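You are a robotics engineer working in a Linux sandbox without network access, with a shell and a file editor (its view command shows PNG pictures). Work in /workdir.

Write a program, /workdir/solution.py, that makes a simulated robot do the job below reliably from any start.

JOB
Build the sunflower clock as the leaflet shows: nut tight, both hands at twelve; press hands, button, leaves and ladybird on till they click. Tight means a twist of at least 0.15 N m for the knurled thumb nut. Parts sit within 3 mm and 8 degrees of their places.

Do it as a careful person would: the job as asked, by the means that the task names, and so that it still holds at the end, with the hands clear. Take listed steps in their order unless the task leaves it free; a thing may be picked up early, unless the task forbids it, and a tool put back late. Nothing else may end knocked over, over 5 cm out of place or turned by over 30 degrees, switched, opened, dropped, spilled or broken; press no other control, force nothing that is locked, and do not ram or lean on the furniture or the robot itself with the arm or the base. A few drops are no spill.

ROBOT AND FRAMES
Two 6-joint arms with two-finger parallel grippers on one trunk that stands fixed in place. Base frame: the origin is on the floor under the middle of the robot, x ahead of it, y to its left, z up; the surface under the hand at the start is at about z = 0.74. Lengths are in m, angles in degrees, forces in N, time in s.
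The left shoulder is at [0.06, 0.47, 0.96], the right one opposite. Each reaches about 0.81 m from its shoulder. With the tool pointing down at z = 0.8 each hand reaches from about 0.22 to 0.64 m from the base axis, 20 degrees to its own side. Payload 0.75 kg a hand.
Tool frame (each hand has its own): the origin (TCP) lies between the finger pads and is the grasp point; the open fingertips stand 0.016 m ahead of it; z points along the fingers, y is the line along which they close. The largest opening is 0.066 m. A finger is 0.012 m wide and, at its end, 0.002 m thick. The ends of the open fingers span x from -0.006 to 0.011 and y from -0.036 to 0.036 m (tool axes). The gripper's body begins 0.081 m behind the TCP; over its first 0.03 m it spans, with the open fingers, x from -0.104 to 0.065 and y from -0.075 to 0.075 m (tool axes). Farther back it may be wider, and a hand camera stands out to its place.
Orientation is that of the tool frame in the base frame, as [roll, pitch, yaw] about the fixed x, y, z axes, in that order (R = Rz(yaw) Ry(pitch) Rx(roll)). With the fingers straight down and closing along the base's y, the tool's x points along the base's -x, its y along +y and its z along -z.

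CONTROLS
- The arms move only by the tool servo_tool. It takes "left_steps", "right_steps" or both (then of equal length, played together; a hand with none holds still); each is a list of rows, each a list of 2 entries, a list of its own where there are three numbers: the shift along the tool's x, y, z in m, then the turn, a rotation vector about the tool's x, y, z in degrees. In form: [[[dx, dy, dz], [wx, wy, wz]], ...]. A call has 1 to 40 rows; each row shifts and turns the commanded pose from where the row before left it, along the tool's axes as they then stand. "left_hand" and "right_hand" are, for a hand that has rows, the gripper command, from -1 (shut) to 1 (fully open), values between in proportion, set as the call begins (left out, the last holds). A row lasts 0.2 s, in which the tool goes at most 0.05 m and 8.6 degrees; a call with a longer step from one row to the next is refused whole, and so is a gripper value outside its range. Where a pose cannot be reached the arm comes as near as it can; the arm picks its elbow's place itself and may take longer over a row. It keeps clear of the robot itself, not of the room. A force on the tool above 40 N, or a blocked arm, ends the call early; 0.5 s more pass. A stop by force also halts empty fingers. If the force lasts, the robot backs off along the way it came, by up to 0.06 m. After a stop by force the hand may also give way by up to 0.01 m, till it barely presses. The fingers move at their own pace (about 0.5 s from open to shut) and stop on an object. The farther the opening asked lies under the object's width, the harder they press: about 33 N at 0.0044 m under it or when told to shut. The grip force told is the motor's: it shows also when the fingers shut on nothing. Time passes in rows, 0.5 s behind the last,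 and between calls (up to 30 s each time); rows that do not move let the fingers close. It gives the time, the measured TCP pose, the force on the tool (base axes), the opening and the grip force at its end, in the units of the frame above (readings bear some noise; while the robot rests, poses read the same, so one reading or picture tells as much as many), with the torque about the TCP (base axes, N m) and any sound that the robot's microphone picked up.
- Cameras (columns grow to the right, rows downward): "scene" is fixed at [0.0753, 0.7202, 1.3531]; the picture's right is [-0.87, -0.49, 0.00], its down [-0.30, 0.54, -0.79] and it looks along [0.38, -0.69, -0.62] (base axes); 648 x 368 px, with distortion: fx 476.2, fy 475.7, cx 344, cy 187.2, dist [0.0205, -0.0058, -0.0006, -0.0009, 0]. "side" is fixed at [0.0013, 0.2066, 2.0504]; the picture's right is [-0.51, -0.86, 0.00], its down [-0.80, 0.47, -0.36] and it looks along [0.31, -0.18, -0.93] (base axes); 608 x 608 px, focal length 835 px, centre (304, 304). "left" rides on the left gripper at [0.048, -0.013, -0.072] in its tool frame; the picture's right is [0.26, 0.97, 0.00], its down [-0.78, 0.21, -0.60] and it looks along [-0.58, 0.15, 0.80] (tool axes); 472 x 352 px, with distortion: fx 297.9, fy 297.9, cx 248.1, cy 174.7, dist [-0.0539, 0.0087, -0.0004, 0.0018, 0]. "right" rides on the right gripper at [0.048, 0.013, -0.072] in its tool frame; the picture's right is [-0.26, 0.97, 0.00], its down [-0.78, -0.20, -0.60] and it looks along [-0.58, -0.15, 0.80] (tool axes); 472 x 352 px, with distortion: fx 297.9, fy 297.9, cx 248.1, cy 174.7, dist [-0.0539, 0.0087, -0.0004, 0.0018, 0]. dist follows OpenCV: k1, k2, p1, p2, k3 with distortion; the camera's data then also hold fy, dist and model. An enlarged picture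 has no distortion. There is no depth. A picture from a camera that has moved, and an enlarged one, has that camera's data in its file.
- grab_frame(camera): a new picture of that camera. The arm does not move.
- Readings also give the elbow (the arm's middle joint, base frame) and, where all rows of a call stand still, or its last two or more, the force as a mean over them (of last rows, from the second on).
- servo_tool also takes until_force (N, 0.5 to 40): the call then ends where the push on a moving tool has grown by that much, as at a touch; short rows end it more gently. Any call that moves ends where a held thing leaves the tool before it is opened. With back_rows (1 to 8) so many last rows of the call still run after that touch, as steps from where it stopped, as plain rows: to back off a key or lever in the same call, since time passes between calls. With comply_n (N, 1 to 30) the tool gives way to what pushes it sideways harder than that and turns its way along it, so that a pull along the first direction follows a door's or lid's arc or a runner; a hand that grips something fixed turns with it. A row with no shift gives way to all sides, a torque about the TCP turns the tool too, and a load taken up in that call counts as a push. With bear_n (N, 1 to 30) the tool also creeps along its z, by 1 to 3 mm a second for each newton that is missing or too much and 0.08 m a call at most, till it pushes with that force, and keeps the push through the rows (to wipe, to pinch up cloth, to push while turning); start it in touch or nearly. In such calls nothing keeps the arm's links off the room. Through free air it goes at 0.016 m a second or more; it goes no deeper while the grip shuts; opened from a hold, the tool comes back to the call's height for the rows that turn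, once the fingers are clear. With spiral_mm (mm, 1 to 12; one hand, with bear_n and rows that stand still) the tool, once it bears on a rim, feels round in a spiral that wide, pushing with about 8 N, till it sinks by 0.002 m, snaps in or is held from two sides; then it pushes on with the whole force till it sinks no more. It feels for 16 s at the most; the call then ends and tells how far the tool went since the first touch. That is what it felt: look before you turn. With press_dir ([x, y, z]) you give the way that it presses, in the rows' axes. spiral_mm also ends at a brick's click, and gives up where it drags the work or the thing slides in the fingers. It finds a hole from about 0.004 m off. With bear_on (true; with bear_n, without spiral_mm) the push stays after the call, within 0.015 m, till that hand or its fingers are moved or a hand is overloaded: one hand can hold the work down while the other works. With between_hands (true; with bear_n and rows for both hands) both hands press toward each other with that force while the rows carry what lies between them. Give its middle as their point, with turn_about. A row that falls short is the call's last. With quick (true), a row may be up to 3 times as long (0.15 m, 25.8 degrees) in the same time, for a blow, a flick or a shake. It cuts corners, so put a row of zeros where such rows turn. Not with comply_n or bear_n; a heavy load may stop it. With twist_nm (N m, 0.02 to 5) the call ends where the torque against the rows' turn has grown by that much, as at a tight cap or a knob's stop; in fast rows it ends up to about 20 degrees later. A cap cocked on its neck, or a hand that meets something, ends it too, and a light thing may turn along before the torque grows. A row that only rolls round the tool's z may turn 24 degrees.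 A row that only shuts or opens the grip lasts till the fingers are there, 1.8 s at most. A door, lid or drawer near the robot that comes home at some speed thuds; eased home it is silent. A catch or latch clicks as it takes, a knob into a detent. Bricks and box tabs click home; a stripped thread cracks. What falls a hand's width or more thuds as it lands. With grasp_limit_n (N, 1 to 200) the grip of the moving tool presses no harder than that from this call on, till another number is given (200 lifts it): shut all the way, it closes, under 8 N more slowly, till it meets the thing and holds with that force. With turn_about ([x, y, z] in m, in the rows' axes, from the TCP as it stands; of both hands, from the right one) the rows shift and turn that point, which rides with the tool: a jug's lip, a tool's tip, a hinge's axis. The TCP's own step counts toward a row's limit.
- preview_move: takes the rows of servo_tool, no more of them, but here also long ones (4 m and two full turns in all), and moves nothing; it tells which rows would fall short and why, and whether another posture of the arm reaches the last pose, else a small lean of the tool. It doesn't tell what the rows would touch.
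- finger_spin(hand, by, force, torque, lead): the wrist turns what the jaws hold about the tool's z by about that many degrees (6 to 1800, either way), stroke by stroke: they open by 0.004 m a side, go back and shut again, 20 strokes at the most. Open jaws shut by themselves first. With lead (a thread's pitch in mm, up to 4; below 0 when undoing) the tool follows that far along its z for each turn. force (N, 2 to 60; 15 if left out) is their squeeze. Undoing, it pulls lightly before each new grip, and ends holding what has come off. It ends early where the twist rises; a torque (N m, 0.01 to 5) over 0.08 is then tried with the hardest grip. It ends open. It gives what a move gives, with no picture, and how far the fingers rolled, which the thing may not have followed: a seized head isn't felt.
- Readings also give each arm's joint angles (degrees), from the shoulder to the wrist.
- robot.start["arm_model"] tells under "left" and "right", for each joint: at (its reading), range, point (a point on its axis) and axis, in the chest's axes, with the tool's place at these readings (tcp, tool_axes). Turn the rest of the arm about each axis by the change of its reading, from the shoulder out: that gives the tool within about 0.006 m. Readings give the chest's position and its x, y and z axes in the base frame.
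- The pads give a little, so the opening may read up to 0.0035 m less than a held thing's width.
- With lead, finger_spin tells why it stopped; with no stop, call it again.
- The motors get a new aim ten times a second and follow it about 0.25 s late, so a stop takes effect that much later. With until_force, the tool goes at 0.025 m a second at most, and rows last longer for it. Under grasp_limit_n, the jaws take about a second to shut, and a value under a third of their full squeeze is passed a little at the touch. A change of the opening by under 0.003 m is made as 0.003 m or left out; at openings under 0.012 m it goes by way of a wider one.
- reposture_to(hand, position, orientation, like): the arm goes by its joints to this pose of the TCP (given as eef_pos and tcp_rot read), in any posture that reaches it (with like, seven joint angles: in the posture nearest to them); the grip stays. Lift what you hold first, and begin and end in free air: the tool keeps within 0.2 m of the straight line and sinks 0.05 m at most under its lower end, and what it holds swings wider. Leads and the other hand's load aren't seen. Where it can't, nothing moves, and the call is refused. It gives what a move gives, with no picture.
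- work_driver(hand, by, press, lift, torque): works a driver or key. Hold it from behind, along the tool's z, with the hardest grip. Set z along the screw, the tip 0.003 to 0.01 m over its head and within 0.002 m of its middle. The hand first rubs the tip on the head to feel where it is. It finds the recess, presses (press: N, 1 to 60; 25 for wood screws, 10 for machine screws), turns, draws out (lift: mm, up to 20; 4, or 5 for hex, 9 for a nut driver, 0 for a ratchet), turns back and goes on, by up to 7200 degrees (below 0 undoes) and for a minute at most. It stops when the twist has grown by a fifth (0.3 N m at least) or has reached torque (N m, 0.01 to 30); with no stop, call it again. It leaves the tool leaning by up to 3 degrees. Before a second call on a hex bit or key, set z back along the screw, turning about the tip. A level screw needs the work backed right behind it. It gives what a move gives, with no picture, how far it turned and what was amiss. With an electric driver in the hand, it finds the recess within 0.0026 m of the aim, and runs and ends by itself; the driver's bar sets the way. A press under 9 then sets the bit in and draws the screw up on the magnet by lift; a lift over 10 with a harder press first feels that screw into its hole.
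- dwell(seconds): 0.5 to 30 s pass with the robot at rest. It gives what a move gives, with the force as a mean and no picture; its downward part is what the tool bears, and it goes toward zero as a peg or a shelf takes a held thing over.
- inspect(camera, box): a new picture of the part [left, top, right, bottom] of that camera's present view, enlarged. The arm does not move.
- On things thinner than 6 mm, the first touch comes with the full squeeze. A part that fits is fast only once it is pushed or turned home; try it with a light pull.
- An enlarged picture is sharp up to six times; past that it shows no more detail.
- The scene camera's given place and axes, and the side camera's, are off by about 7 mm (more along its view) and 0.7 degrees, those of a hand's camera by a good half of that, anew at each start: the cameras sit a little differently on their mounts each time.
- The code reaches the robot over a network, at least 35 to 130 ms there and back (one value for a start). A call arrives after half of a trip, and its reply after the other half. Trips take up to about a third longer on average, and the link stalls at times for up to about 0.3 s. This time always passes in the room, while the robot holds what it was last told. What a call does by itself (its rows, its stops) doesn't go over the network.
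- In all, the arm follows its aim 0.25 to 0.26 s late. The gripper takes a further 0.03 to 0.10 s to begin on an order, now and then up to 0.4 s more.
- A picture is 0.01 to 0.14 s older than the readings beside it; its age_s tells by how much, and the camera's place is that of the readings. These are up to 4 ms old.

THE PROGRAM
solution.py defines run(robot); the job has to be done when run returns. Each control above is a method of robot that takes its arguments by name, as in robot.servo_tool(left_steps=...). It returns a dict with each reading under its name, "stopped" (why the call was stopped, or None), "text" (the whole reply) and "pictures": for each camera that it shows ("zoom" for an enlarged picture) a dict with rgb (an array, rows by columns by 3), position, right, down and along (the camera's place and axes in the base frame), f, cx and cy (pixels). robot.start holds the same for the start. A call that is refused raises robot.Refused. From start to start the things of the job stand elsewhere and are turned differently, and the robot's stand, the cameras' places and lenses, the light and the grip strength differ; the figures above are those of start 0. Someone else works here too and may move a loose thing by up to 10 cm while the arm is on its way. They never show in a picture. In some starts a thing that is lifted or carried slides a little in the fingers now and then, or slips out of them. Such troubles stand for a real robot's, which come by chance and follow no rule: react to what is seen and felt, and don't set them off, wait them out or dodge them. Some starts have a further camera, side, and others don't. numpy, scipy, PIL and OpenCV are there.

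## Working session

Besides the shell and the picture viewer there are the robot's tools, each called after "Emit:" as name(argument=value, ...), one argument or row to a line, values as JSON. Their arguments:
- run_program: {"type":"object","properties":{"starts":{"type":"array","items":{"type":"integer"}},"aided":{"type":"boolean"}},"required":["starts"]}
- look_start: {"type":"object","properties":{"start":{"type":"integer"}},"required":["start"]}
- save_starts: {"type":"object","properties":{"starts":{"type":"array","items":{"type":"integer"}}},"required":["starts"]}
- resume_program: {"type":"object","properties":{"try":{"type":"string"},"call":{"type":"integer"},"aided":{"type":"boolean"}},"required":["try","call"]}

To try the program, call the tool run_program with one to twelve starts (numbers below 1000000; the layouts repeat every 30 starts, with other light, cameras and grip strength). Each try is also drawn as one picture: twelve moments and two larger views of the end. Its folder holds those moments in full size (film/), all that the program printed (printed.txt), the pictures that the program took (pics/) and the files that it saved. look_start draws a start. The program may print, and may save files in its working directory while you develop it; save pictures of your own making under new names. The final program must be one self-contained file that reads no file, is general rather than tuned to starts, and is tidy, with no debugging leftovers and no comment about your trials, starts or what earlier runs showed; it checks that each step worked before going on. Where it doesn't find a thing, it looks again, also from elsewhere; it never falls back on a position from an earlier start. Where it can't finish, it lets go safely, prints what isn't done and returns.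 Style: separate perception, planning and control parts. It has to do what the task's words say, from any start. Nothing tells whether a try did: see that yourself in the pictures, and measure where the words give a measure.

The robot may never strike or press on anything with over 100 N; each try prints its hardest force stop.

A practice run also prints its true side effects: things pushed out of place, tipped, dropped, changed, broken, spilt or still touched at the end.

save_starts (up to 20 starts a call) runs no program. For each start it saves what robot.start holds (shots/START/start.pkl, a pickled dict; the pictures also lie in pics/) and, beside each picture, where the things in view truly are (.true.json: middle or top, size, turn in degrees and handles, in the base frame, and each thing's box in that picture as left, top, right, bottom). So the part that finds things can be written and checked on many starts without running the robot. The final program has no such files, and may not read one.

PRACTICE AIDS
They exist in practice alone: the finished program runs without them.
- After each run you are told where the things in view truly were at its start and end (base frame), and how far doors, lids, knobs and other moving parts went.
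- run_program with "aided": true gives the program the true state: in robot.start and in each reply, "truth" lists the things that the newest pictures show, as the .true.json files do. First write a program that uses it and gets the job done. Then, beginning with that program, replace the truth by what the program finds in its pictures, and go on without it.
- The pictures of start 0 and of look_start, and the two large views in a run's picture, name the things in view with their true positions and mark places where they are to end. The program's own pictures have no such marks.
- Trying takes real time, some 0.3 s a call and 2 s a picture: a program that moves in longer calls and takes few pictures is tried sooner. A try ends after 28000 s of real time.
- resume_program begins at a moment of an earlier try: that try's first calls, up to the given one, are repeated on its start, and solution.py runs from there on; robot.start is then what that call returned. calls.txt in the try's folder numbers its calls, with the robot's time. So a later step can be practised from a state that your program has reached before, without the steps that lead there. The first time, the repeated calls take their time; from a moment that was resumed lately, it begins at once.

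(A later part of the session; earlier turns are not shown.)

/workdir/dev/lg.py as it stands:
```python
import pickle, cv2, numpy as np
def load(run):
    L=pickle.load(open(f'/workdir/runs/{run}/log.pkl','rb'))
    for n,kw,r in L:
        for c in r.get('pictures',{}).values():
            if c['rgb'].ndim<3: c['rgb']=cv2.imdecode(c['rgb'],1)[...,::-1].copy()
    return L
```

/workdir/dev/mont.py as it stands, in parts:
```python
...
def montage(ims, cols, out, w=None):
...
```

View /workdir/tmp/m1.png

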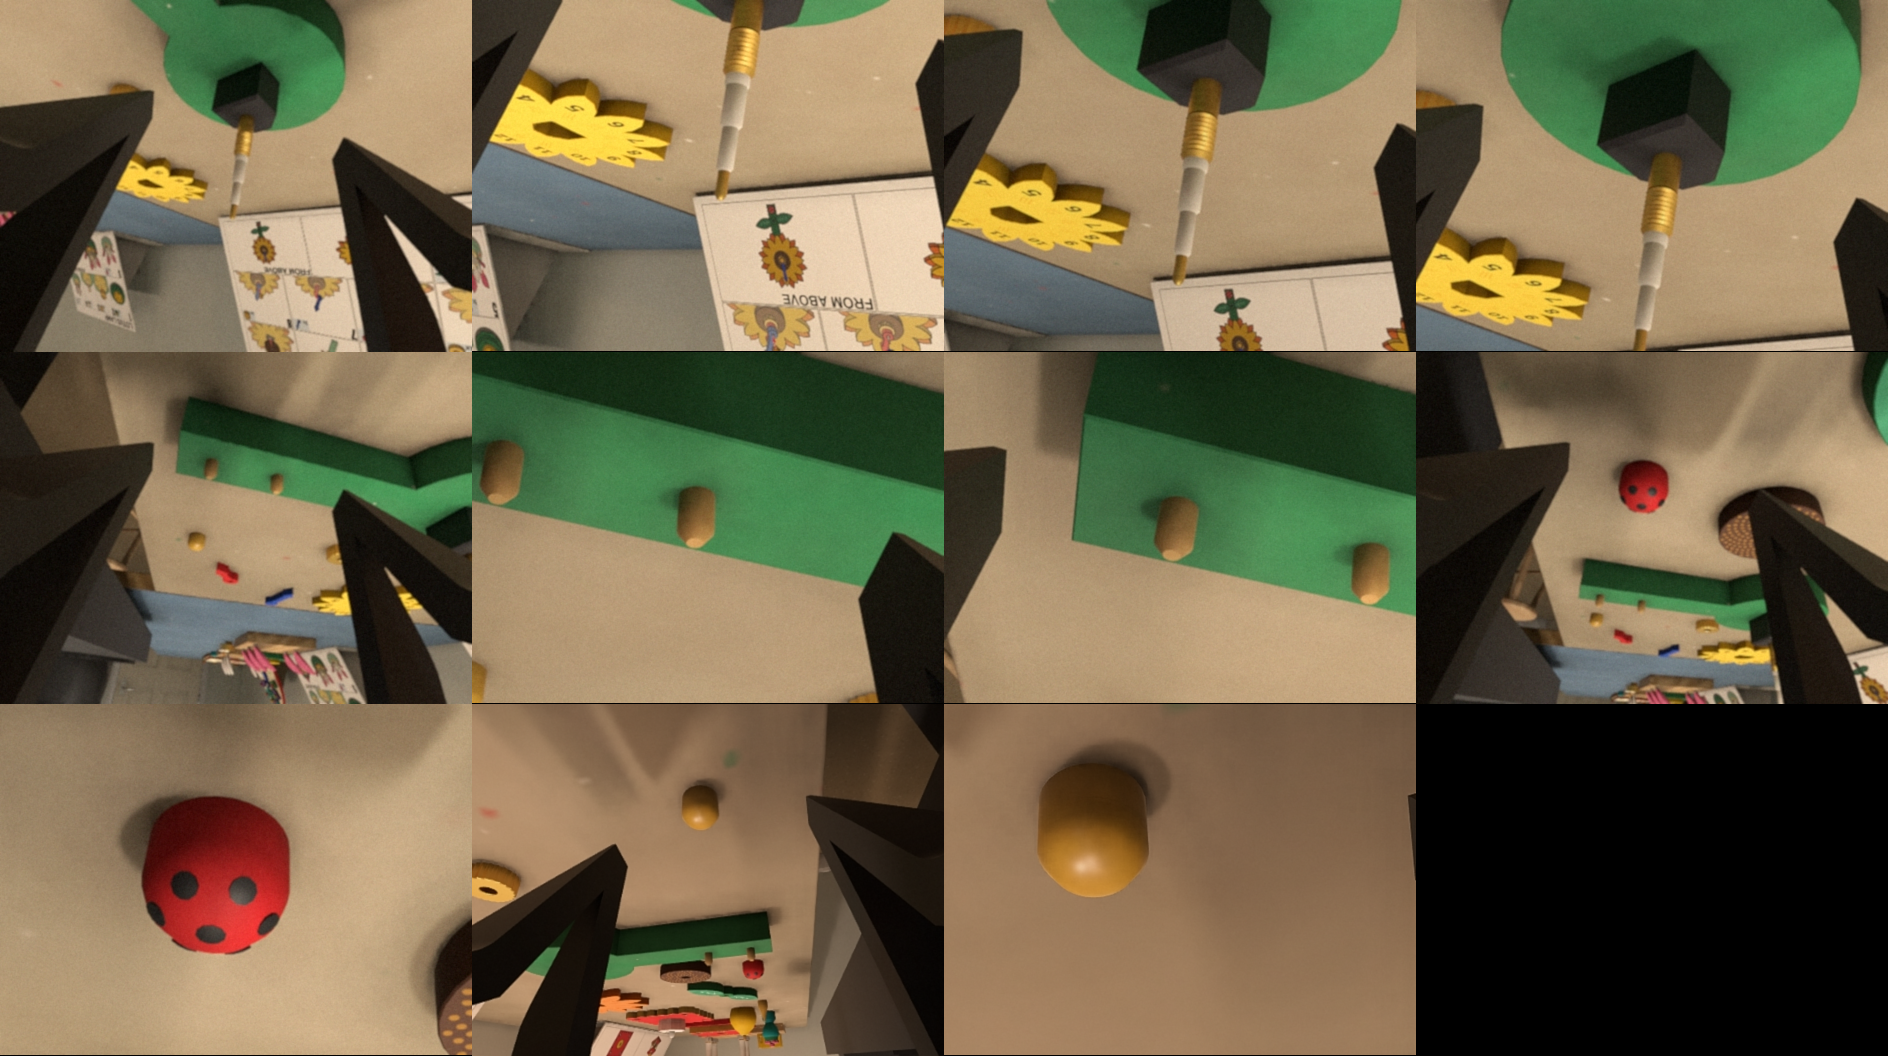

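View /workdir/tmp/m2.png

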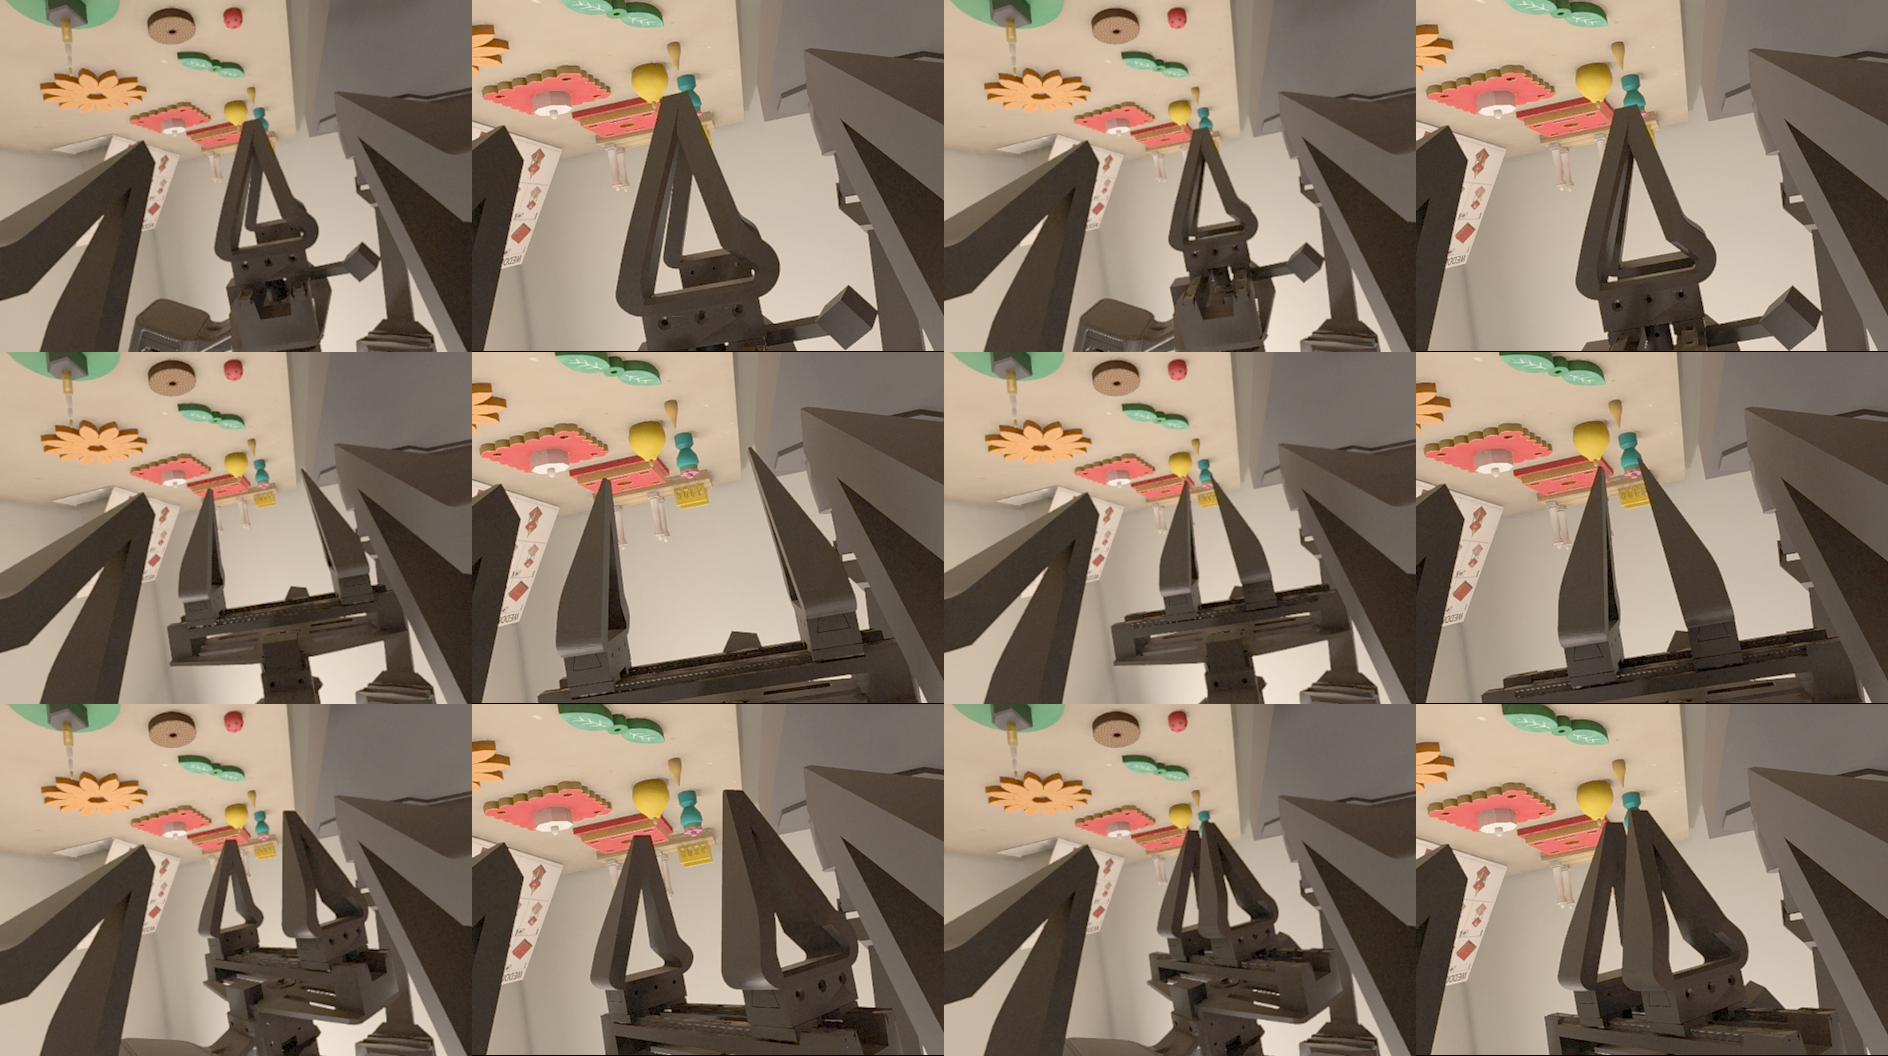

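```bash
mkdir -p /workdir/src; cd /workdir; cat > src/00_head.py <<'E'
"""Builds the sunflower clock with two arms.

The file has five parts: geometry, the kit's shapes, perception, planning and
control. Lengths are in metres and angles in radians unless a name says mm or
the value is passed through np.radians.
"""
import itertools
import time
from dataclasses import dataclass

import cv2
import numpy as np
from scipy.spatial import ConvexHull
from scipy.spatial.transform import Rotation

MM = 1e-3
DEG = np.pi / 180
TABLE_Z = 0.74
UP = np.array([0.0, 0.0, 1.0])


# =============================================================================
# Geometry
# =============================================================================

def pose_of(position=(0, 0, 0), rotation=np.eye(3)):
    pose = np.eye(4)
    pose[:3, :3], pose[:3, 3] = rotation, position
    return pose


def turn(vector):
    return cv2.Rodrigues(np.asarray(vector, float))[0]


def turn_vector(rotation):
    return Rotation.from_matrix(rotation[:3, :3]).as_rotvec()


def flat_pose(x, y, z=0.0, yaw=0.0):
    return pose_of((x, y, z), turn(UP * yaw))


def inverse(pose):
    return pose_of(-pose[:3, :3].T @ pose[:3, 3], pose[:3, :3].T)


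def apply(pose, points):
    return np.asarray(points) @ pose[:3, :3].T + pose[:3, 3]


def nudge(pose, step):
    """The pose shifted and turned along its own axes."""
    return pose @ pose_of(step[:3], turn(step[3:]))


def step_between(first, second):
    """The inverse of nudge."""
    relative = inverse(first) @ second
    return np.r_[relative[:3, 3], turn_vector(relative)]


def shifted(pose, shift):
    return pose_of(pose[:3, 3] + shift, pose[:3, :3])


def yaw_of(pose):
    return np.arctan2(pose[1, 0] - pose[0, 1], pose[0, 0] + pose[1, 1])


def tilt_of(pose):
    return np.arccos(np.clip(pose[2, 2], -1, 1))


def wrap(angle, period=2 * np.pi):
    return (angle + period / 2) % period - period / 2


def heading(angle):
    return np.array([np.cos(angle), np.sin(angle), 0.0])


def norm(vectors):
    return np.linalg.norm(vectors, axis=-1)


def unit(vectors):
    return vectors / np.maximum(norm(vectors), 1e-12)[..., None]


def circle(radius, sides=48, phase=0.0):
    angles = phase + np.arange(sides) * 2 * np.pi / sides
    return radius * np.c_[np.cos(angles), np.sin(angles)]


class Prism:
    """A flat shape of even thickness: an outline and holes, all counter-clockwise, in mm."""
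    CELL = 0.1 * MM

    def __init__(self, outline, holes, bottom, top):
        self.loops = [np.asarray(outline, float) * MM] + [np.asarray(h, float)[::-1] * MM for h in holes]
        self.bottom, self.top = bottom * MM, top * MM
        self.corner = self.loops[0].min(0) - MM
        self.raster = None

    def hull_points(self):
        return np.vstack([np.c_[self.loops[0], np.full(len(self.loops[0]), z)] for z in (self.bottom, self.top)])

    def edges(self, eye, spacing):
        """Points and tangents on the edges that show from the eye."""
        points, tangents = [], []
        for loop in self.loops:
            sides = np.roll(loop, -1, 0) - loop
            ends = np.cumsum(norm(sides))
            count = max(int(ends[-1] / spacing), 8)
            along = (np.arange(count) + 0.5) * ends[-1] / count
            side = np.searchsorted(ends, along)
            ways = unit(sides)
            flat = loop[side] + sides[side] - ways[side] * (ends[side] - along)[:, None]
            facing = ways[:, 1] * (eye[0] - loop[:, 0]) - ways[:, 0] * (eye[1] - loop[:, 1]) > 0
            for z, open_face in ((self.top, eye[2] > self.top), (self.bottom, eye[2] < self.bottom)):
                shown = facing[side] | open_face
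                points.append(np.c_[flat, np.full(count, z)][shown])
                tangents.append(np.c_[ways[side], np.zeros(count)][shown])
            before = np.roll(ways, 1, 0)
            convex = before[:, 0] * ways[:, 1] - before[:, 1] * ways[:, 0] > 0
            for corner in loop[convex & (facing != np.roll(facing, 1))]:
                slant = norm(eye[:2] - corner) / norm(eye - np.r_[corner, self.top])
                rungs = int((self.top - self.bottom) * slant / spacing)
                heights = self.bottom + (np.arange(rungs) + 0.5) / max(rungs, 1) * (self.top - self.bottom)
                points.append(np.c_[np.tile(corner, (rungs, 1)), heights])
                tangents.append(np.tile(UP, (rungs, 1)))
        return np.vstack(points), np.vstack(tangents)

    def contains(self, points):
        if self.raster is None:
            size = np.ceil((self.loops[0].max(0) + MM - self.corner) / self.CELL).astype(int)
            raster = np.zeros(size[::-1], np.uint8)
            cv2.fillPoly(raster, [np.int32((loop - self.corner) / self.CELL) for loop in self.loops], 1)
            self.raster = cv2.erode(raster, np.ones((3, 3), np.uint8)).astype(bool)
        cells = np.clip(((points[..., :2] - self.corner) / self.CELL).astype(int), 0,
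                        np.array(self.raster.shape[::-1]) - 1)
        return self.raster[cells[..., 1], cells[..., 0]]

    def hides(self, points, eye):
        return hides_within(self, points, eye, 14)


class Lathe:
    """An upright turned shape: (radius, height) pairs from the bottom up, in mm."""

    def __init__(self, profile, centre=(0, 0), creases=()):
        self.profile = np.asarray(profile, float) * MM
        self.centre = np.r_[centre, 0.0] * MM
        self.creases = creases
        self.bottom, self.top = self.profile[0, 1], self.profile[-1, 1]

    def hull_points(self):
        return np.vstack([np.c_[circle(r, 16), np.full(16, z)] for r, z in self.profile]) + self.centre

    def edges(self, eye, spacing):
        """Points and tangents on the outline, and on the marked creases, as seen from the eye."""
        eye = eye - self.centre
        bearing, away = np.arctan2(eye[1], eye[0]), np.hypot(*eye[:2])
        rise = np.diff(self.profile, axis=0)
        normals = np.vstack([[0, -1], unit(np.c_[rise[:, 1], -rise[:, 0]]), [0, 1]])
        points, tangents = [], []
        for index, (radius, z) in enumerate(self.profile):
            count = max(int(2 * np.pi * radius / spacing), 6)
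            angles = bearing + (np.arange(count) + 0.5) * 2 * np.pi / count
            below, above = (n[0] * (away * np.cos(angles - bearing) - radius) + n[1] * (eye[2] - z) > 0
                            for n in normals[index:index + 2])
            angles = angles[(below | above) if index in self.creases else (below != above)]
            points.append(np.c_[radius * np.cos(angles), radius * np.sin(angles), np.full(len(angles), z)])
            tangents.append(np.c_[-np.sin(angles), np.cos(angles), np.zeros(len(angles))])
        for (radius, z), (wider, higher), (out, up) in zip(self.profile, rise, normals[1:]):
            limb = (radius - up / max(out, 1e-9) * (eye[2] - z)) / max(away, 1e-9)
            if abs(limb) >= 1:
                continue
            for angle in (bearing - np.arccos(limb), bearing + np.arccos(limb)):
                start, way = radius * heading(angle) + z * UP, wider * heading(angle) + higher * UP
                count = int(norm(np.cross(way, unit(eye - start))) / spacing + 0.5)
                points.append(start + np.outer((np.arange(count) + 0.5) / max(count, 1), way))
                tangents.append(np.tile(unit(way), (count, 1)))
        return np.vstack(points) + self.centre, np.vstack(tangents)

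    def contains(self, points):
        radius = np.interp(points[..., 2], self.profile[:, 1], self.profile[:, 0])
        return norm(points[..., :2] - self.centre[:2]) < radius - 0.08 * MM

    def hides(self, points, eye):
        return hides_within(self, points, eye, 24)


def hides_within(solid, points, eye, probes):
    """Whether the lines from the points to the eye pass through an upright solid."""
    rays = eye - points
    climb = np.where(np.abs(rays[:, 2]) < 1e-9, 1e-9, rays[:, 2])
    enter, leave = np.sort(np.clip(np.c_[solid.bottom - points[:, 2], solid.top - points[:, 2]]
                                   / climb[:, None], 0, 1), axis=1).T
    shares = enter[:, None] + np.outer(leave - enter, np.linspace(0.02, 0.98, probes))
    return solid.contains(points[:, None] + shares[..., None] * rays[:, None]).any(1) & (leave - enter > 1e-5)


class Block:
    """A convex shape given by its corners in mm; it only ever hides other things."""

    def __init__(self, corners):
        self.corners = np.asarray(corners, float) * MM
        self.planes = np.unique(ConvexHull(self.corners).equations.round(6), axis=0)

    def hull_points(self):
        return self.corners

    def edges(self, eye, spacing):
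        return np.zeros((0, 3)), np.zeros((0, 3))

    def hides(self, points, eye):
        outside = points @ self.planes[:, :3].T + self.planes[:, 3]
        rate = (eye - points) @ self.planes[:, :3].T
        crossing = -outside / np.where(np.abs(rate) < 1e-12, 1e-12, rate)
        return (np.where(rate < 0, crossing, 0).max(1).clip(0) < np.where(rate >= 0, crossing, 1).min(1).clip(None, 1))
E
cat > src/20_track.py <<'E'


# =============================================================================
# Perception: fitting shapes to the edges in pictures
# =============================================================================

class Frame:
    """A pose relative to a parent frame. With a slack (mm and degrees along its own axes) a fit may change it."""

    def __init__(self, local, parent=None, slack=None):
        self.local, self.prior, self.parent = local.copy(), local.copy(), parent
        self.slack = None if slack is None else np.asarray(slack, float) * np.repeat([MM, DEG], 3)

    def world(self):
        return self.local if self.parent is None else self.parent.world() @ self.local

    def chain(self):
        return [self] + (self.parent.chain() if self.parent else [])


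@dataclass(eq=False)
class Body:
    """Solids that ride on a frame. A body that is not tracked only hides others."""
    name: str
    solids: list
    frame: Frame
    tracked: bool = True


class View:
    """An enlarged picture, which has no distortion, and the frame of the camera that took it."""

    def __init__(self, picture, frame):
        self.rgb = np.asarray(picture['rgb'])
        self.image = cv2.GaussianBlur(self.rgb.astype(np.float32), (0, 0), 0.7)
        self.focal = float(picture['f'])
        self.centre = np.array([picture['cx'], picture['cy']], float) - 0.5
        self.size = np.array(self.rgb.shape[1::-1])
        self.frame = frame

    def project(self, points):
        local = apply(inverse(self.frame.world()), points)
        return self.centre + self.focal * local[..., :2] / np.maximum(local[..., 2:], 1e-3)

    def on_plane(self, pixels, z):
        pose = self.frame.world()
        pixels = np.atleast_2d(pixels)
        rays = np.c_[(pixels - self.centre) / self.focal, np.ones(len(pixels))] @ pose[:3, :3].T
        return pose[:3, 3] + rays * ((z - pose[2, 3]) / np.minimum(rays[:, 2], -1e-3))[:, None]

    def inside(self, pixels, margin=0):
        return ((pixels >= margin) & (pixels <= self.size - 1 - margin)).all(-1)

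    def scale_at(self, point):
        """Pixels per metre."""
        return self.focal / max(norm(point - self.frame.world()[:3, 3]), 0.03)

    def sample(self, pixels):
        pixels = np.ascontiguousarray(pixels, np.float32)
        return cv2.remap(self.image, pixels[..., 0], pixels[..., 1], cv2.INTER_LINEAR, borderMode=cv2.BORDER_REPLICATE)


def hidden(points, eye, bodies):
    """Which of the world points the bodies hide from the eye."""
    result = np.zeros(len(points), bool)
    for body in bodies:
        to_body = inverse(body.frame.world())
        local, local_eye = apply(to_body, points), apply(to_body, eye)
        for solid in body.solids:
            result |= solid.hides(local, local_eye)
    return result


class Outline:
    """The edge points of one body that one view shows, and where the picture has them."""
    SPACING = 4.0
    MIN_CONTRAST = 3.5

    def __init__(self, view, body, scene):
        self.view, self.body = view, body
        pose, eye = body.frame.world(), view.frame.world()[:3, 3]
        self.scale = view.scale_at(pose[:3, 3])
        spacing = max(self.SPACING / self.scale, 0.3 * MM)
        edges = [solid.edges(apply(inverse(pose), eye), spacing) for solid in body.solids]
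        points, tangents = (np.vstack(e) for e in zip(*edges))
        world = apply(pose, points)
        self.kept = np.flatnonzero(view.inside(view.project(world), 3))
        self.kept = self.kept[~hidden(world[self.kept], eye, scene)]
        self.points, self.tangents = points[self.kept], tangents[self.kept]
        self.targets = self.normals = self.found = None

    def projected(self):
        pose = self.body.frame.world()
        pixels = self.view.project(apply(pose, self.points))
        ways = unit(self.view.project(apply(pose, self.points + 1e-4 * self.tangents)) - pixels)
        return pixels, ways[:, ::-1] * [1, -1]

    def search(self, reach):
        """Looks along each normal, so many pixels far, for the nearest clear edge that runs the right way."""
        pixels, self.normals = self.projected()
        offsets = np.arange(-np.ceil(reach) - 2, np.ceil(reach) + 2.1, 0.5)
        lines = pixels[:, None] + offsets[None, :, None] * self.normals[:, None]
        sideways = 1.2 * (self.normals[:, ::-1] * [1, -1])[:, None]
        left, middle, right = (self.view.sample(lines + k * sideways) for k in (-1, 0, 1))
        profile = (left + middle + right) / 3
        across = norm(profile[:, 4:] - profile[:, :-4]) / 2
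        lengthwise = norm(right - left)[:, 2:-2] / 2.4
        offsets = offsets[2:-2]
        before, peak, after = across[:, :-2], across[:, 1:-1], across[:, 2:]
        good = (peak >= before) & (peak > after) & (peak > self.MIN_CONTRAST) & (lengthwise[:, 1:-1] < 0.6 * peak + 1)
        merit = good * np.sqrt(np.minimum(peak, 30)) * np.exp(-(offsets[1:-1] / reach) ** 2)
        rows, best = np.arange(len(pixels)), merit.argmax(1)
        before, peak, after = before[rows, best], peak[rows, best], after[rows, best]
        offset = offsets[1:-1][best] + 0.25 * (before - after) / np.minimum(before - 2 * peak + after, -1e-6)
        self.found = merit[rows, best] > 0
        self.targets = pixels + np.where(self.found, offset, 0)[:, None] * self.normals

    def residuals(self):
        pixels = self.view.project(apply(self.body.frame.world(), self.points))
        return ((self.targets - pixels) * self.normals).sum(1)

    def jacobians(self):
        """For each free frame, how far a step of it moves the points along their normals, in pixels."""
        camera = self.view.frame.world()
        world = apply(self.body.frame.world(), self.points)
        local = apply(inverse(camera), world)
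        depth = local[:, 2:]
        pull = np.c_[self.normals, -(self.normals * local[:, :2]).sum(1, keepdims=True) / depth]
        pull = pull * self.view.focal / depth @ camera[:3, :3].T
        on_body, on_camera = self.body.frame.chain(), self.view.frame.chain()
        for frame in on_body + on_camera:
            sign = (frame in on_body) - (frame in on_camera)
            if sign and frame.slack is not None:
                pose = frame.world()
                yield frame, sign * np.c_[pull @ pose[:3, :3], np.cross(world - pose[:3, 3], pull) @ pose[:3, :3]]

    def noise(self):
        """How far off, in pixels, a rightly matched point may lie."""
        return np.hypot(0.5, 0.05 * MM * self.scale)

    def matches(self):
        return self.found & (np.abs(self.residuals()) < 2 * self.noise())

    def best_shift(self, reach):
        """The shift in the picture, up to reach pixels, that lays the most points on edges, and its merit."""
        pixels, normals = self.projected()
        shrink = max(1.0, reach / 20)
        every = max(1, len(pixels) // 160)
        pixels, normals = (pixels[::every] + 0.5) / shrink - 0.5, normals[::every]
        span = int(np.ceil(reach / shrink))
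        fields = edge_fields(self.view, round(shrink, 1), span)
        bins = np.round(np.arctan2(normals[:, 1], normals[:, 0]) / np.pi * len(fields)).astype(int) % len(fields)
        cells = np.clip(np.round(pixels).astype(int), 0, np.array(fields[0].shape[::-1]) - 2 * span - 1)
        total = sum(fields[b][y:y + 2 * span + 1, x:x + 2 * span + 1] for b, (x, y) in zip(bins, cells)) / len(bins)
        grid = np.arange(-span, span + 1) / span
        total = total * (1 - 0.1 * (grid[:, None] ** 2 + grid ** 2))
        y, x = np.unravel_index(total.argmax(), total.shape)
        return (np.array([x, y]) - span) * shrink, float(total.max())


def edge_fields(view, shrink, border):
    """For eight directions, how clearly each pixel of the shrunk picture lies on an edge across that direction."""
    cache = view.__dict__.setdefault('fields', {})
    if (shrink, border) not in cache:
        image = cv2.resize(view.image, None, fx=1 / shrink, fy=1 / shrink, interpolation=cv2.INTER_AREA)
        image = cv2.GaussianBlur(image, (0, 0), 0.8)
        dx, dy = (cv2.Sobel(image, cv2.CV_32F, a, 1 - a, scale=1 / 8) for a in (1, 0))
        xx, xy, yy = (dx * dx).sum(2), (dx * dy).sum(2), (dy * dy).sum(2)
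        fields = []
        for angle in np.arange(8) * np.pi / 8:
            across = np.cos(angle) ** 2 * xx + np.sin(2 * angle) * xy + np.sin(angle) ** 2 * yy
            field = across / (xx + yy + 1) * np.sqrt(np.maximum(across, 0) / (xx + yy + 150))
            fields.append(np.pad(np.float32(field), border))
        cache[shrink, border] = fields
    return cache[shrink, border]


def solve_step(outlines, frames, softness):
    """One robust Gauss-Newton step on the free frames; returns their covariance."""
    slot = {frame: slice(6 * k, 6 * k + 6) for k, frame in enumerate(frames)}
    stiffness = np.concatenate([frame.slack for frame in frames]) ** -2.0
    normal = np.diag(stiffness)
    gradient = -stiffness * np.concatenate([step_between(frame.prior, frame.local) for frame in frames])
    for outline in outlines:
        residuals = outline.residuals()
        spread = max(outline.noise(), softness)
        weights = outline.found / (1 + (residuals / (1.5 * spread)) ** 2) ** 2 / (2 * spread) ** 2
        rows = np.zeros((len(residuals), len(gradient)))
        for frame, block in outline.jacobians():
            rows[:, slot[frame]] = block
        normal += rows.T @ (rows * weights[:, None])
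        gradient += rows.T @ (weights * residuals)
    covariance = np.linalg.inv(normal)
    step = covariance @ gradient
    for frame in frames:
        frame.local = nudge(frame.local, step[slot[frame]])
    for frame in frames:
        frame.covariance = covariance[slot[frame], slot[frame]]


def outlines_of(views, scene):
    outlines = [Outline(view, body, scene) for view in views for body in scene if body.tracked]
    return [outline for outline in outlines if len(outline.points) >= 6]


def free_frames(outlines):
    frames = [frame for o in outlines for frame in o.body.frame.chain() + o.view.frame.chain()]
    return [frame for frame in dict.fromkeys(frames) if frame.slack is not None]


def refine(views, scene, reaches=(8, 5, 3, 2)):
    """Moves the free frames until the bodies' edges lie on those in the views. Returns the outlines."""
    outlines = []
    for reach in reaches:
        outlines = outlines_of(views, scene)
        if not outlines:
            break
        for outline in outlines:
            outline.search(max(reach, 3 * outline.noise()))
        for softness in (reach / 2, reach / 3, reach / 4):
            solve_step(outlines, free_frames(outlines), softness)
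    return outlines


def catch(view, body, scene, reach):
    """Brings a body within a pixel or two of where the view shows it, from up to reach pixels off."""
    outline = Outline(view, body, scene)
    if len(outline.points) < 6:
        return 0.0
    shift, merit = outline.best_shift(reach)
    pixels, outline.normals = outline.projected()
    outline.targets, outline.found = pixels + shift, np.ones(len(pixels), bool)
    for _ in range(3):
        solve_step([outline], free_frames([outline]), max(norm(shift), 4.0))
    return merit


def agreement(outlines, body=None):
    """The share of a body's visible edge points that the pictures bear out, and their number."""
    matches = [o.matches() for o in outlines if body in (None, o.body)]
    matches = np.concatenate(matches) if matches else np.zeros(0)
    return (float(matches.mean()) if len(matches) else 0.0), len(matches)
E
cat > dev/params.py <<'E'
P0=dict(
 # stalk
 head_r=45.3, stem_w=15.0, stem_l=160.0, plate=22.0, boss_w=13.5, boss_top=43.0, boss_side=4.5, boss_roof=4.7, boss_up=13.5, boss_dn=13.5,
 brass_r=4.0, brass_top=65.0, hour_r=2.9, hour_top=77.0, min_r=2.1, min_top=87.0, pin_r=1.4, pin_top=95.0, pin_tip=0.6,
 peg1=113.0, peg2=145.0, peg_r=3.5, peg_sh=6.5, peg_h=9.0, peg_tip=1.6,
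 # rings
 ring_t=10.5, key_w=14.8, key_side=5.3, key_roof=5.4, key_up=15.7, key_dn=12.8,
 o_tip=82.0, o_u1=74.0,o_v1=7.0,o_u2=61.0,o_v2=11.7,o_u3=50.0,o_v3=12.6,o_u4=38.0,o_v4=9.5,
 dial_t=10.5, y_tip=74.0,y_u1=66.9,y_v1=6.4,y_u2=57.0,y_v2=10.8,y_u3=46.5,
 disc_r=27.8, disc_hole=4.8, disc_t=11.5, nut_r=12.7, nut_hole=4.6, nut_t=9.5,
 hub_r=9.0, hand_t=9.0, bar=4.5, barb=7.3, barb_l=15.0, neck_l=17.0, hour_l=41.0, minute_l=64.0, hour_hole=3.15, minute_hole=2.45,
 leaf_hub=10.2, leaf_hole=3.8, leaf_hub_t=11.5, leaf_t=10.0, leaf_l=68.5, l_v0=5.5,l_v1=11.0,l_v2=14.3,l_v3=15.7,l_v4=14.0,l_v5=10.3,l_v6=5.5,
 b_r=7.5,b_h=8.5,b_r1=6.5,b_r2=3.75,b_top=13.3, bug_r=11.5,bug_h=10.0,bug_r1=9.9,bug_r2=5.75,bug_top=18.0)
def build(p):
    class A: pass
    a=A(); a.__dict__.update(p)
    def rot(pts,ang): return np.asarray(pts)@turn(UP*ang)[:2,:2].T
    def flower(half,phase,shared):
        petal=[(u,-v) for u,v in half[:0:-1]]+list(half)
        if shared: petal=petal[:-1]
        return np.vstack([rot(petal,phase+k*30*DEG) for k in range(12)])
    def house(w,side,roof,up,dn): return [(-w,-dn),(w,-dn),(w,side),(roof,up),(-roof,up),(-w,side)]
    def arc(r,a0,a1,n): t=np.linspace(a0,a1,n); return r*np.c_[np.cos(t),np.sin(t)]
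    key=house(a.key_w,a.key_side,a.key_roof,a.key_up,a.key_dn)
    n=np.arcsin(a.stem_w/a.head_r)
    plate=np.vstack([[(-a.stem_w,-a.stem_l),(a.stem_w,-a.stem_l)],arc(a.head_r,-np.pi/2+n,1.5*np.pi-n,64)])
    def peg(y): return Lathe([(a.peg_r,a.plate),(a.peg_r,a.plate+a.peg_sh),(a.peg_tip,a.plate+a.peg_h)],(0,-y))
    def hand(l,hole):
        n=np.arcsin(a.bar/a.hub_r)
        o=np.vstack([[(a.bar,l-a.neck_l),(a.barb,l-a.barb_l),(0,l),(-a.barb,l-a.barb_l),(-a.bar,l-a.neck_l)],arc(a.hub_r,np.pi/2+n,2.5*np.pi-n,32)])
        return [Prism(o,[circle(hole,24)],0,a.hand_t)]
    def dome(r,h,r1,r2,top): return [Lathe([(r,0),(r,h),(r1,h+(top-h)*0.5),(r2,h+(top-h)*0.866),(0.2,top)])]
    us=[8.5,15.5,23,34,45,54,61.5]; vs=[getattr(a,f'l_v{i}') for i in range(7)]
    leaf=[(u,-v) for u,v in zip(us,vs)]+[(a.leaf_l,0)]+list(zip(us,vs))[::-1]
    return dict(
     stalk=[Prism(plate,[],0,a.plate),Prism(house(a.boss_w,a.boss_side,a.boss_roof,a.boss_up,a.boss_dn),[],a.plate,a.boss_top),
        Lathe([(a.brass_r,a.boss_top),(a.brass_r,a.brass_top)]),Lathe([(a.hour_r,a.brass_top),(a.hour_r,a.hour_top)]),Lathe([(a.min_r,a.hour_top),(a.min_r,a.min_top)]),
        Lathe([(a.pin_r,a.min_top),(a.pin_r,a.pin_top-1.5),(a.pin_tip,a.pin_top)]),peg(a.peg1),peg(a.peg2)],
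     ring=[Prism(flower([(a.o_tip,0),(a.o_u1,a.o_v1),(a.o_u2,a.o_v2),(a.o_u3,a.o_v3),(a.o_u4,a.o_v4)],15*DEG,False),[key],0,a.ring_t)],
     dial=[Prism(flower([(a.y_tip,0),(a.y_u1,a.y_v1),(a.y_u2,a.y_v2),(a.y_u3,a.y_u3*np.tan(15*DEG))],0,True),[key],0,a.dial_t)],
     disc=[Prism(circle(a.disc_r,64),[circle(a.disc_hole,24)],0,a.disc_t)],
     nut=[Prism(circle(a.nut_r,48),[circle(a.nut_hole,24)],0,a.nut_t)],
     hour=hand(a.hour_l,a.hour_hole), minute=hand(a.minute_l,a.minute_hole),
     button=dome(a.b_r,a.b_h,a.b_r1,a.b_r2,a.b_top), ladybird=dome(a.bug_r,a.bug_h,a.bug_r1,a.bug_r2,a.bug_top),
     leaves=[Prism(circle(a.leaf_hub,32),[circle(a.leaf_hole,24)],0,a.leaf_hub_t)]+[Prism(rot(leaf,k*DEG),[],0,a.leaf_t) for k in (10,190)])
NAMES={'clock stalk':'stalk','large petal ring':'ring','numbered petal ring':'dial','seed disc':'disc','knurled thumb nut':'nut','short hour hand':'hour','long minute hand':'minute','centre button':'button','leaf pair':'leaves','foam ladybird':'ladybird'}
OFF={'stalk':57.3,'hour':-16.0,'minute':-27.5}
def truth_pose(t):
    n=NAMES[t['name']]
    return flat_pose(*t['centre'][:2],t['foot_top_z'][0],t['yaw']*DEG)@flat_pose(0,OFF.get(n,0)*MM)
def campose(c):
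    R=np.c_[c['right'],c['down'],c['along']]; u,_,v=np.linalg.svd(R); return pose_of(c['position'],u@v)
def draw(view,outlines,z=2):
    im=cv2.resize(view.rgb[...,::-1],None,fx=z,fy=z,interpolation=cv2.INTER_CUBIC)
    for o in outlines:
        if o.view is not view: continue
        px=o.projected()[0]; m=o.matches() if o.found is not None else np.zeros(len(px),bool)
        for p,k in zip(px,m): cv2.circle(im,tuple(np.int32(((p+0.5)*z-0.5)*8)),8,(0,255,0) if k else (255,0,255),-1,cv2.LINE_AA,3)
    return im
E
cat > dev/cal1.py <<'E'
import sys; sys.path.insert(0,'dev')
from lg import *; from mont import montage
for f in ('src/00_head.py','src/20_track.py','dev/params.py'): exec(open(f).read())
S=build(P0)
L=load('006_start10'); T={NAMES[t['name']]:t for n,kw,r in L for t in r.get('truth',[]) if t['name'] in NAMES}
bodies={n:Body(n,S[n],Frame(truth_pose(t),slack=[.4,.4,1e-3,1e-3,1e-3,.4])) for n,t in T.items()}
ims=[]
for cam in ('scene','side'):
    pics=[(NAMES[kw['_name']],r['pictures']['zoom']) for n,kw,r in L if n=='inspect' and kw['camera']==cam]
    F=Frame(campose(pics[0][1]),slack=[7,7,10,.7,.7,.7]); V={n:View(c,F) for n,c in pics}
    t=time.time()
    for n in ('stalk','ring','dial'):
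        sl=bodies[n].frame.slack; bodies[n].frame.slack=None
        print(n,catch(V[n],bodies[n],[bodies[n]],70)); bodies[n].frame.slack=sl
    o=refine([V[n] for n in ('stalk','ring','dial')],list(bodies.values()),(20,12,8,5))
    o=refine(list(V.values()),list(bodies.values()),(12,8,5,3,2))
    print(cam,step_between(F.prior,F.local)/np.repeat([MM,DEG],3),{n:round(agreement(o,b)[0],2) for n,b in bodies.items()},time.time()-t)
    if cam=='scene': ims=[draw(v,o,1.5) for v in V.values()]
montage(ims[:8],2,'tmp/m1.png')
E
python3 dev/cal1.py
```

```text
stalk 0.6191808585375548
ring 0.7300228512883187
dial 0.7438097864985466
scene [ 1.76756568 -6.84644552 -3.7674023   0.08221885 -0.17912453  0.42538867] {'stalk': 0.49, 'ring': 0.92, 'dial': 0.91, 'disc': 0.96, 'nut': 0.67, 'hour': 0.99, 'minute': 0.96, 'button': 0.99, 'leaves': 0.7, 'ladybird': 0.6} 2.1307973861694336
stalk 0.7354307682812214
ring 0.8397713281810284
dial 0.8432168987691403
side [ 5.05376044  2.63421911  1.6598639  -0.08723817 -0.46090421  0.02524241] {'stalk': 0.49, 'ring': 0.94, 'dial': 0.76, 'disc': 0.75, 'nut': 0.54, 'hour': 0.98, 'minute': 0.98, 'button': 0.98, 'leaves': 0.55, 'ladybird': 0.94} 1.8985450267791748
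```

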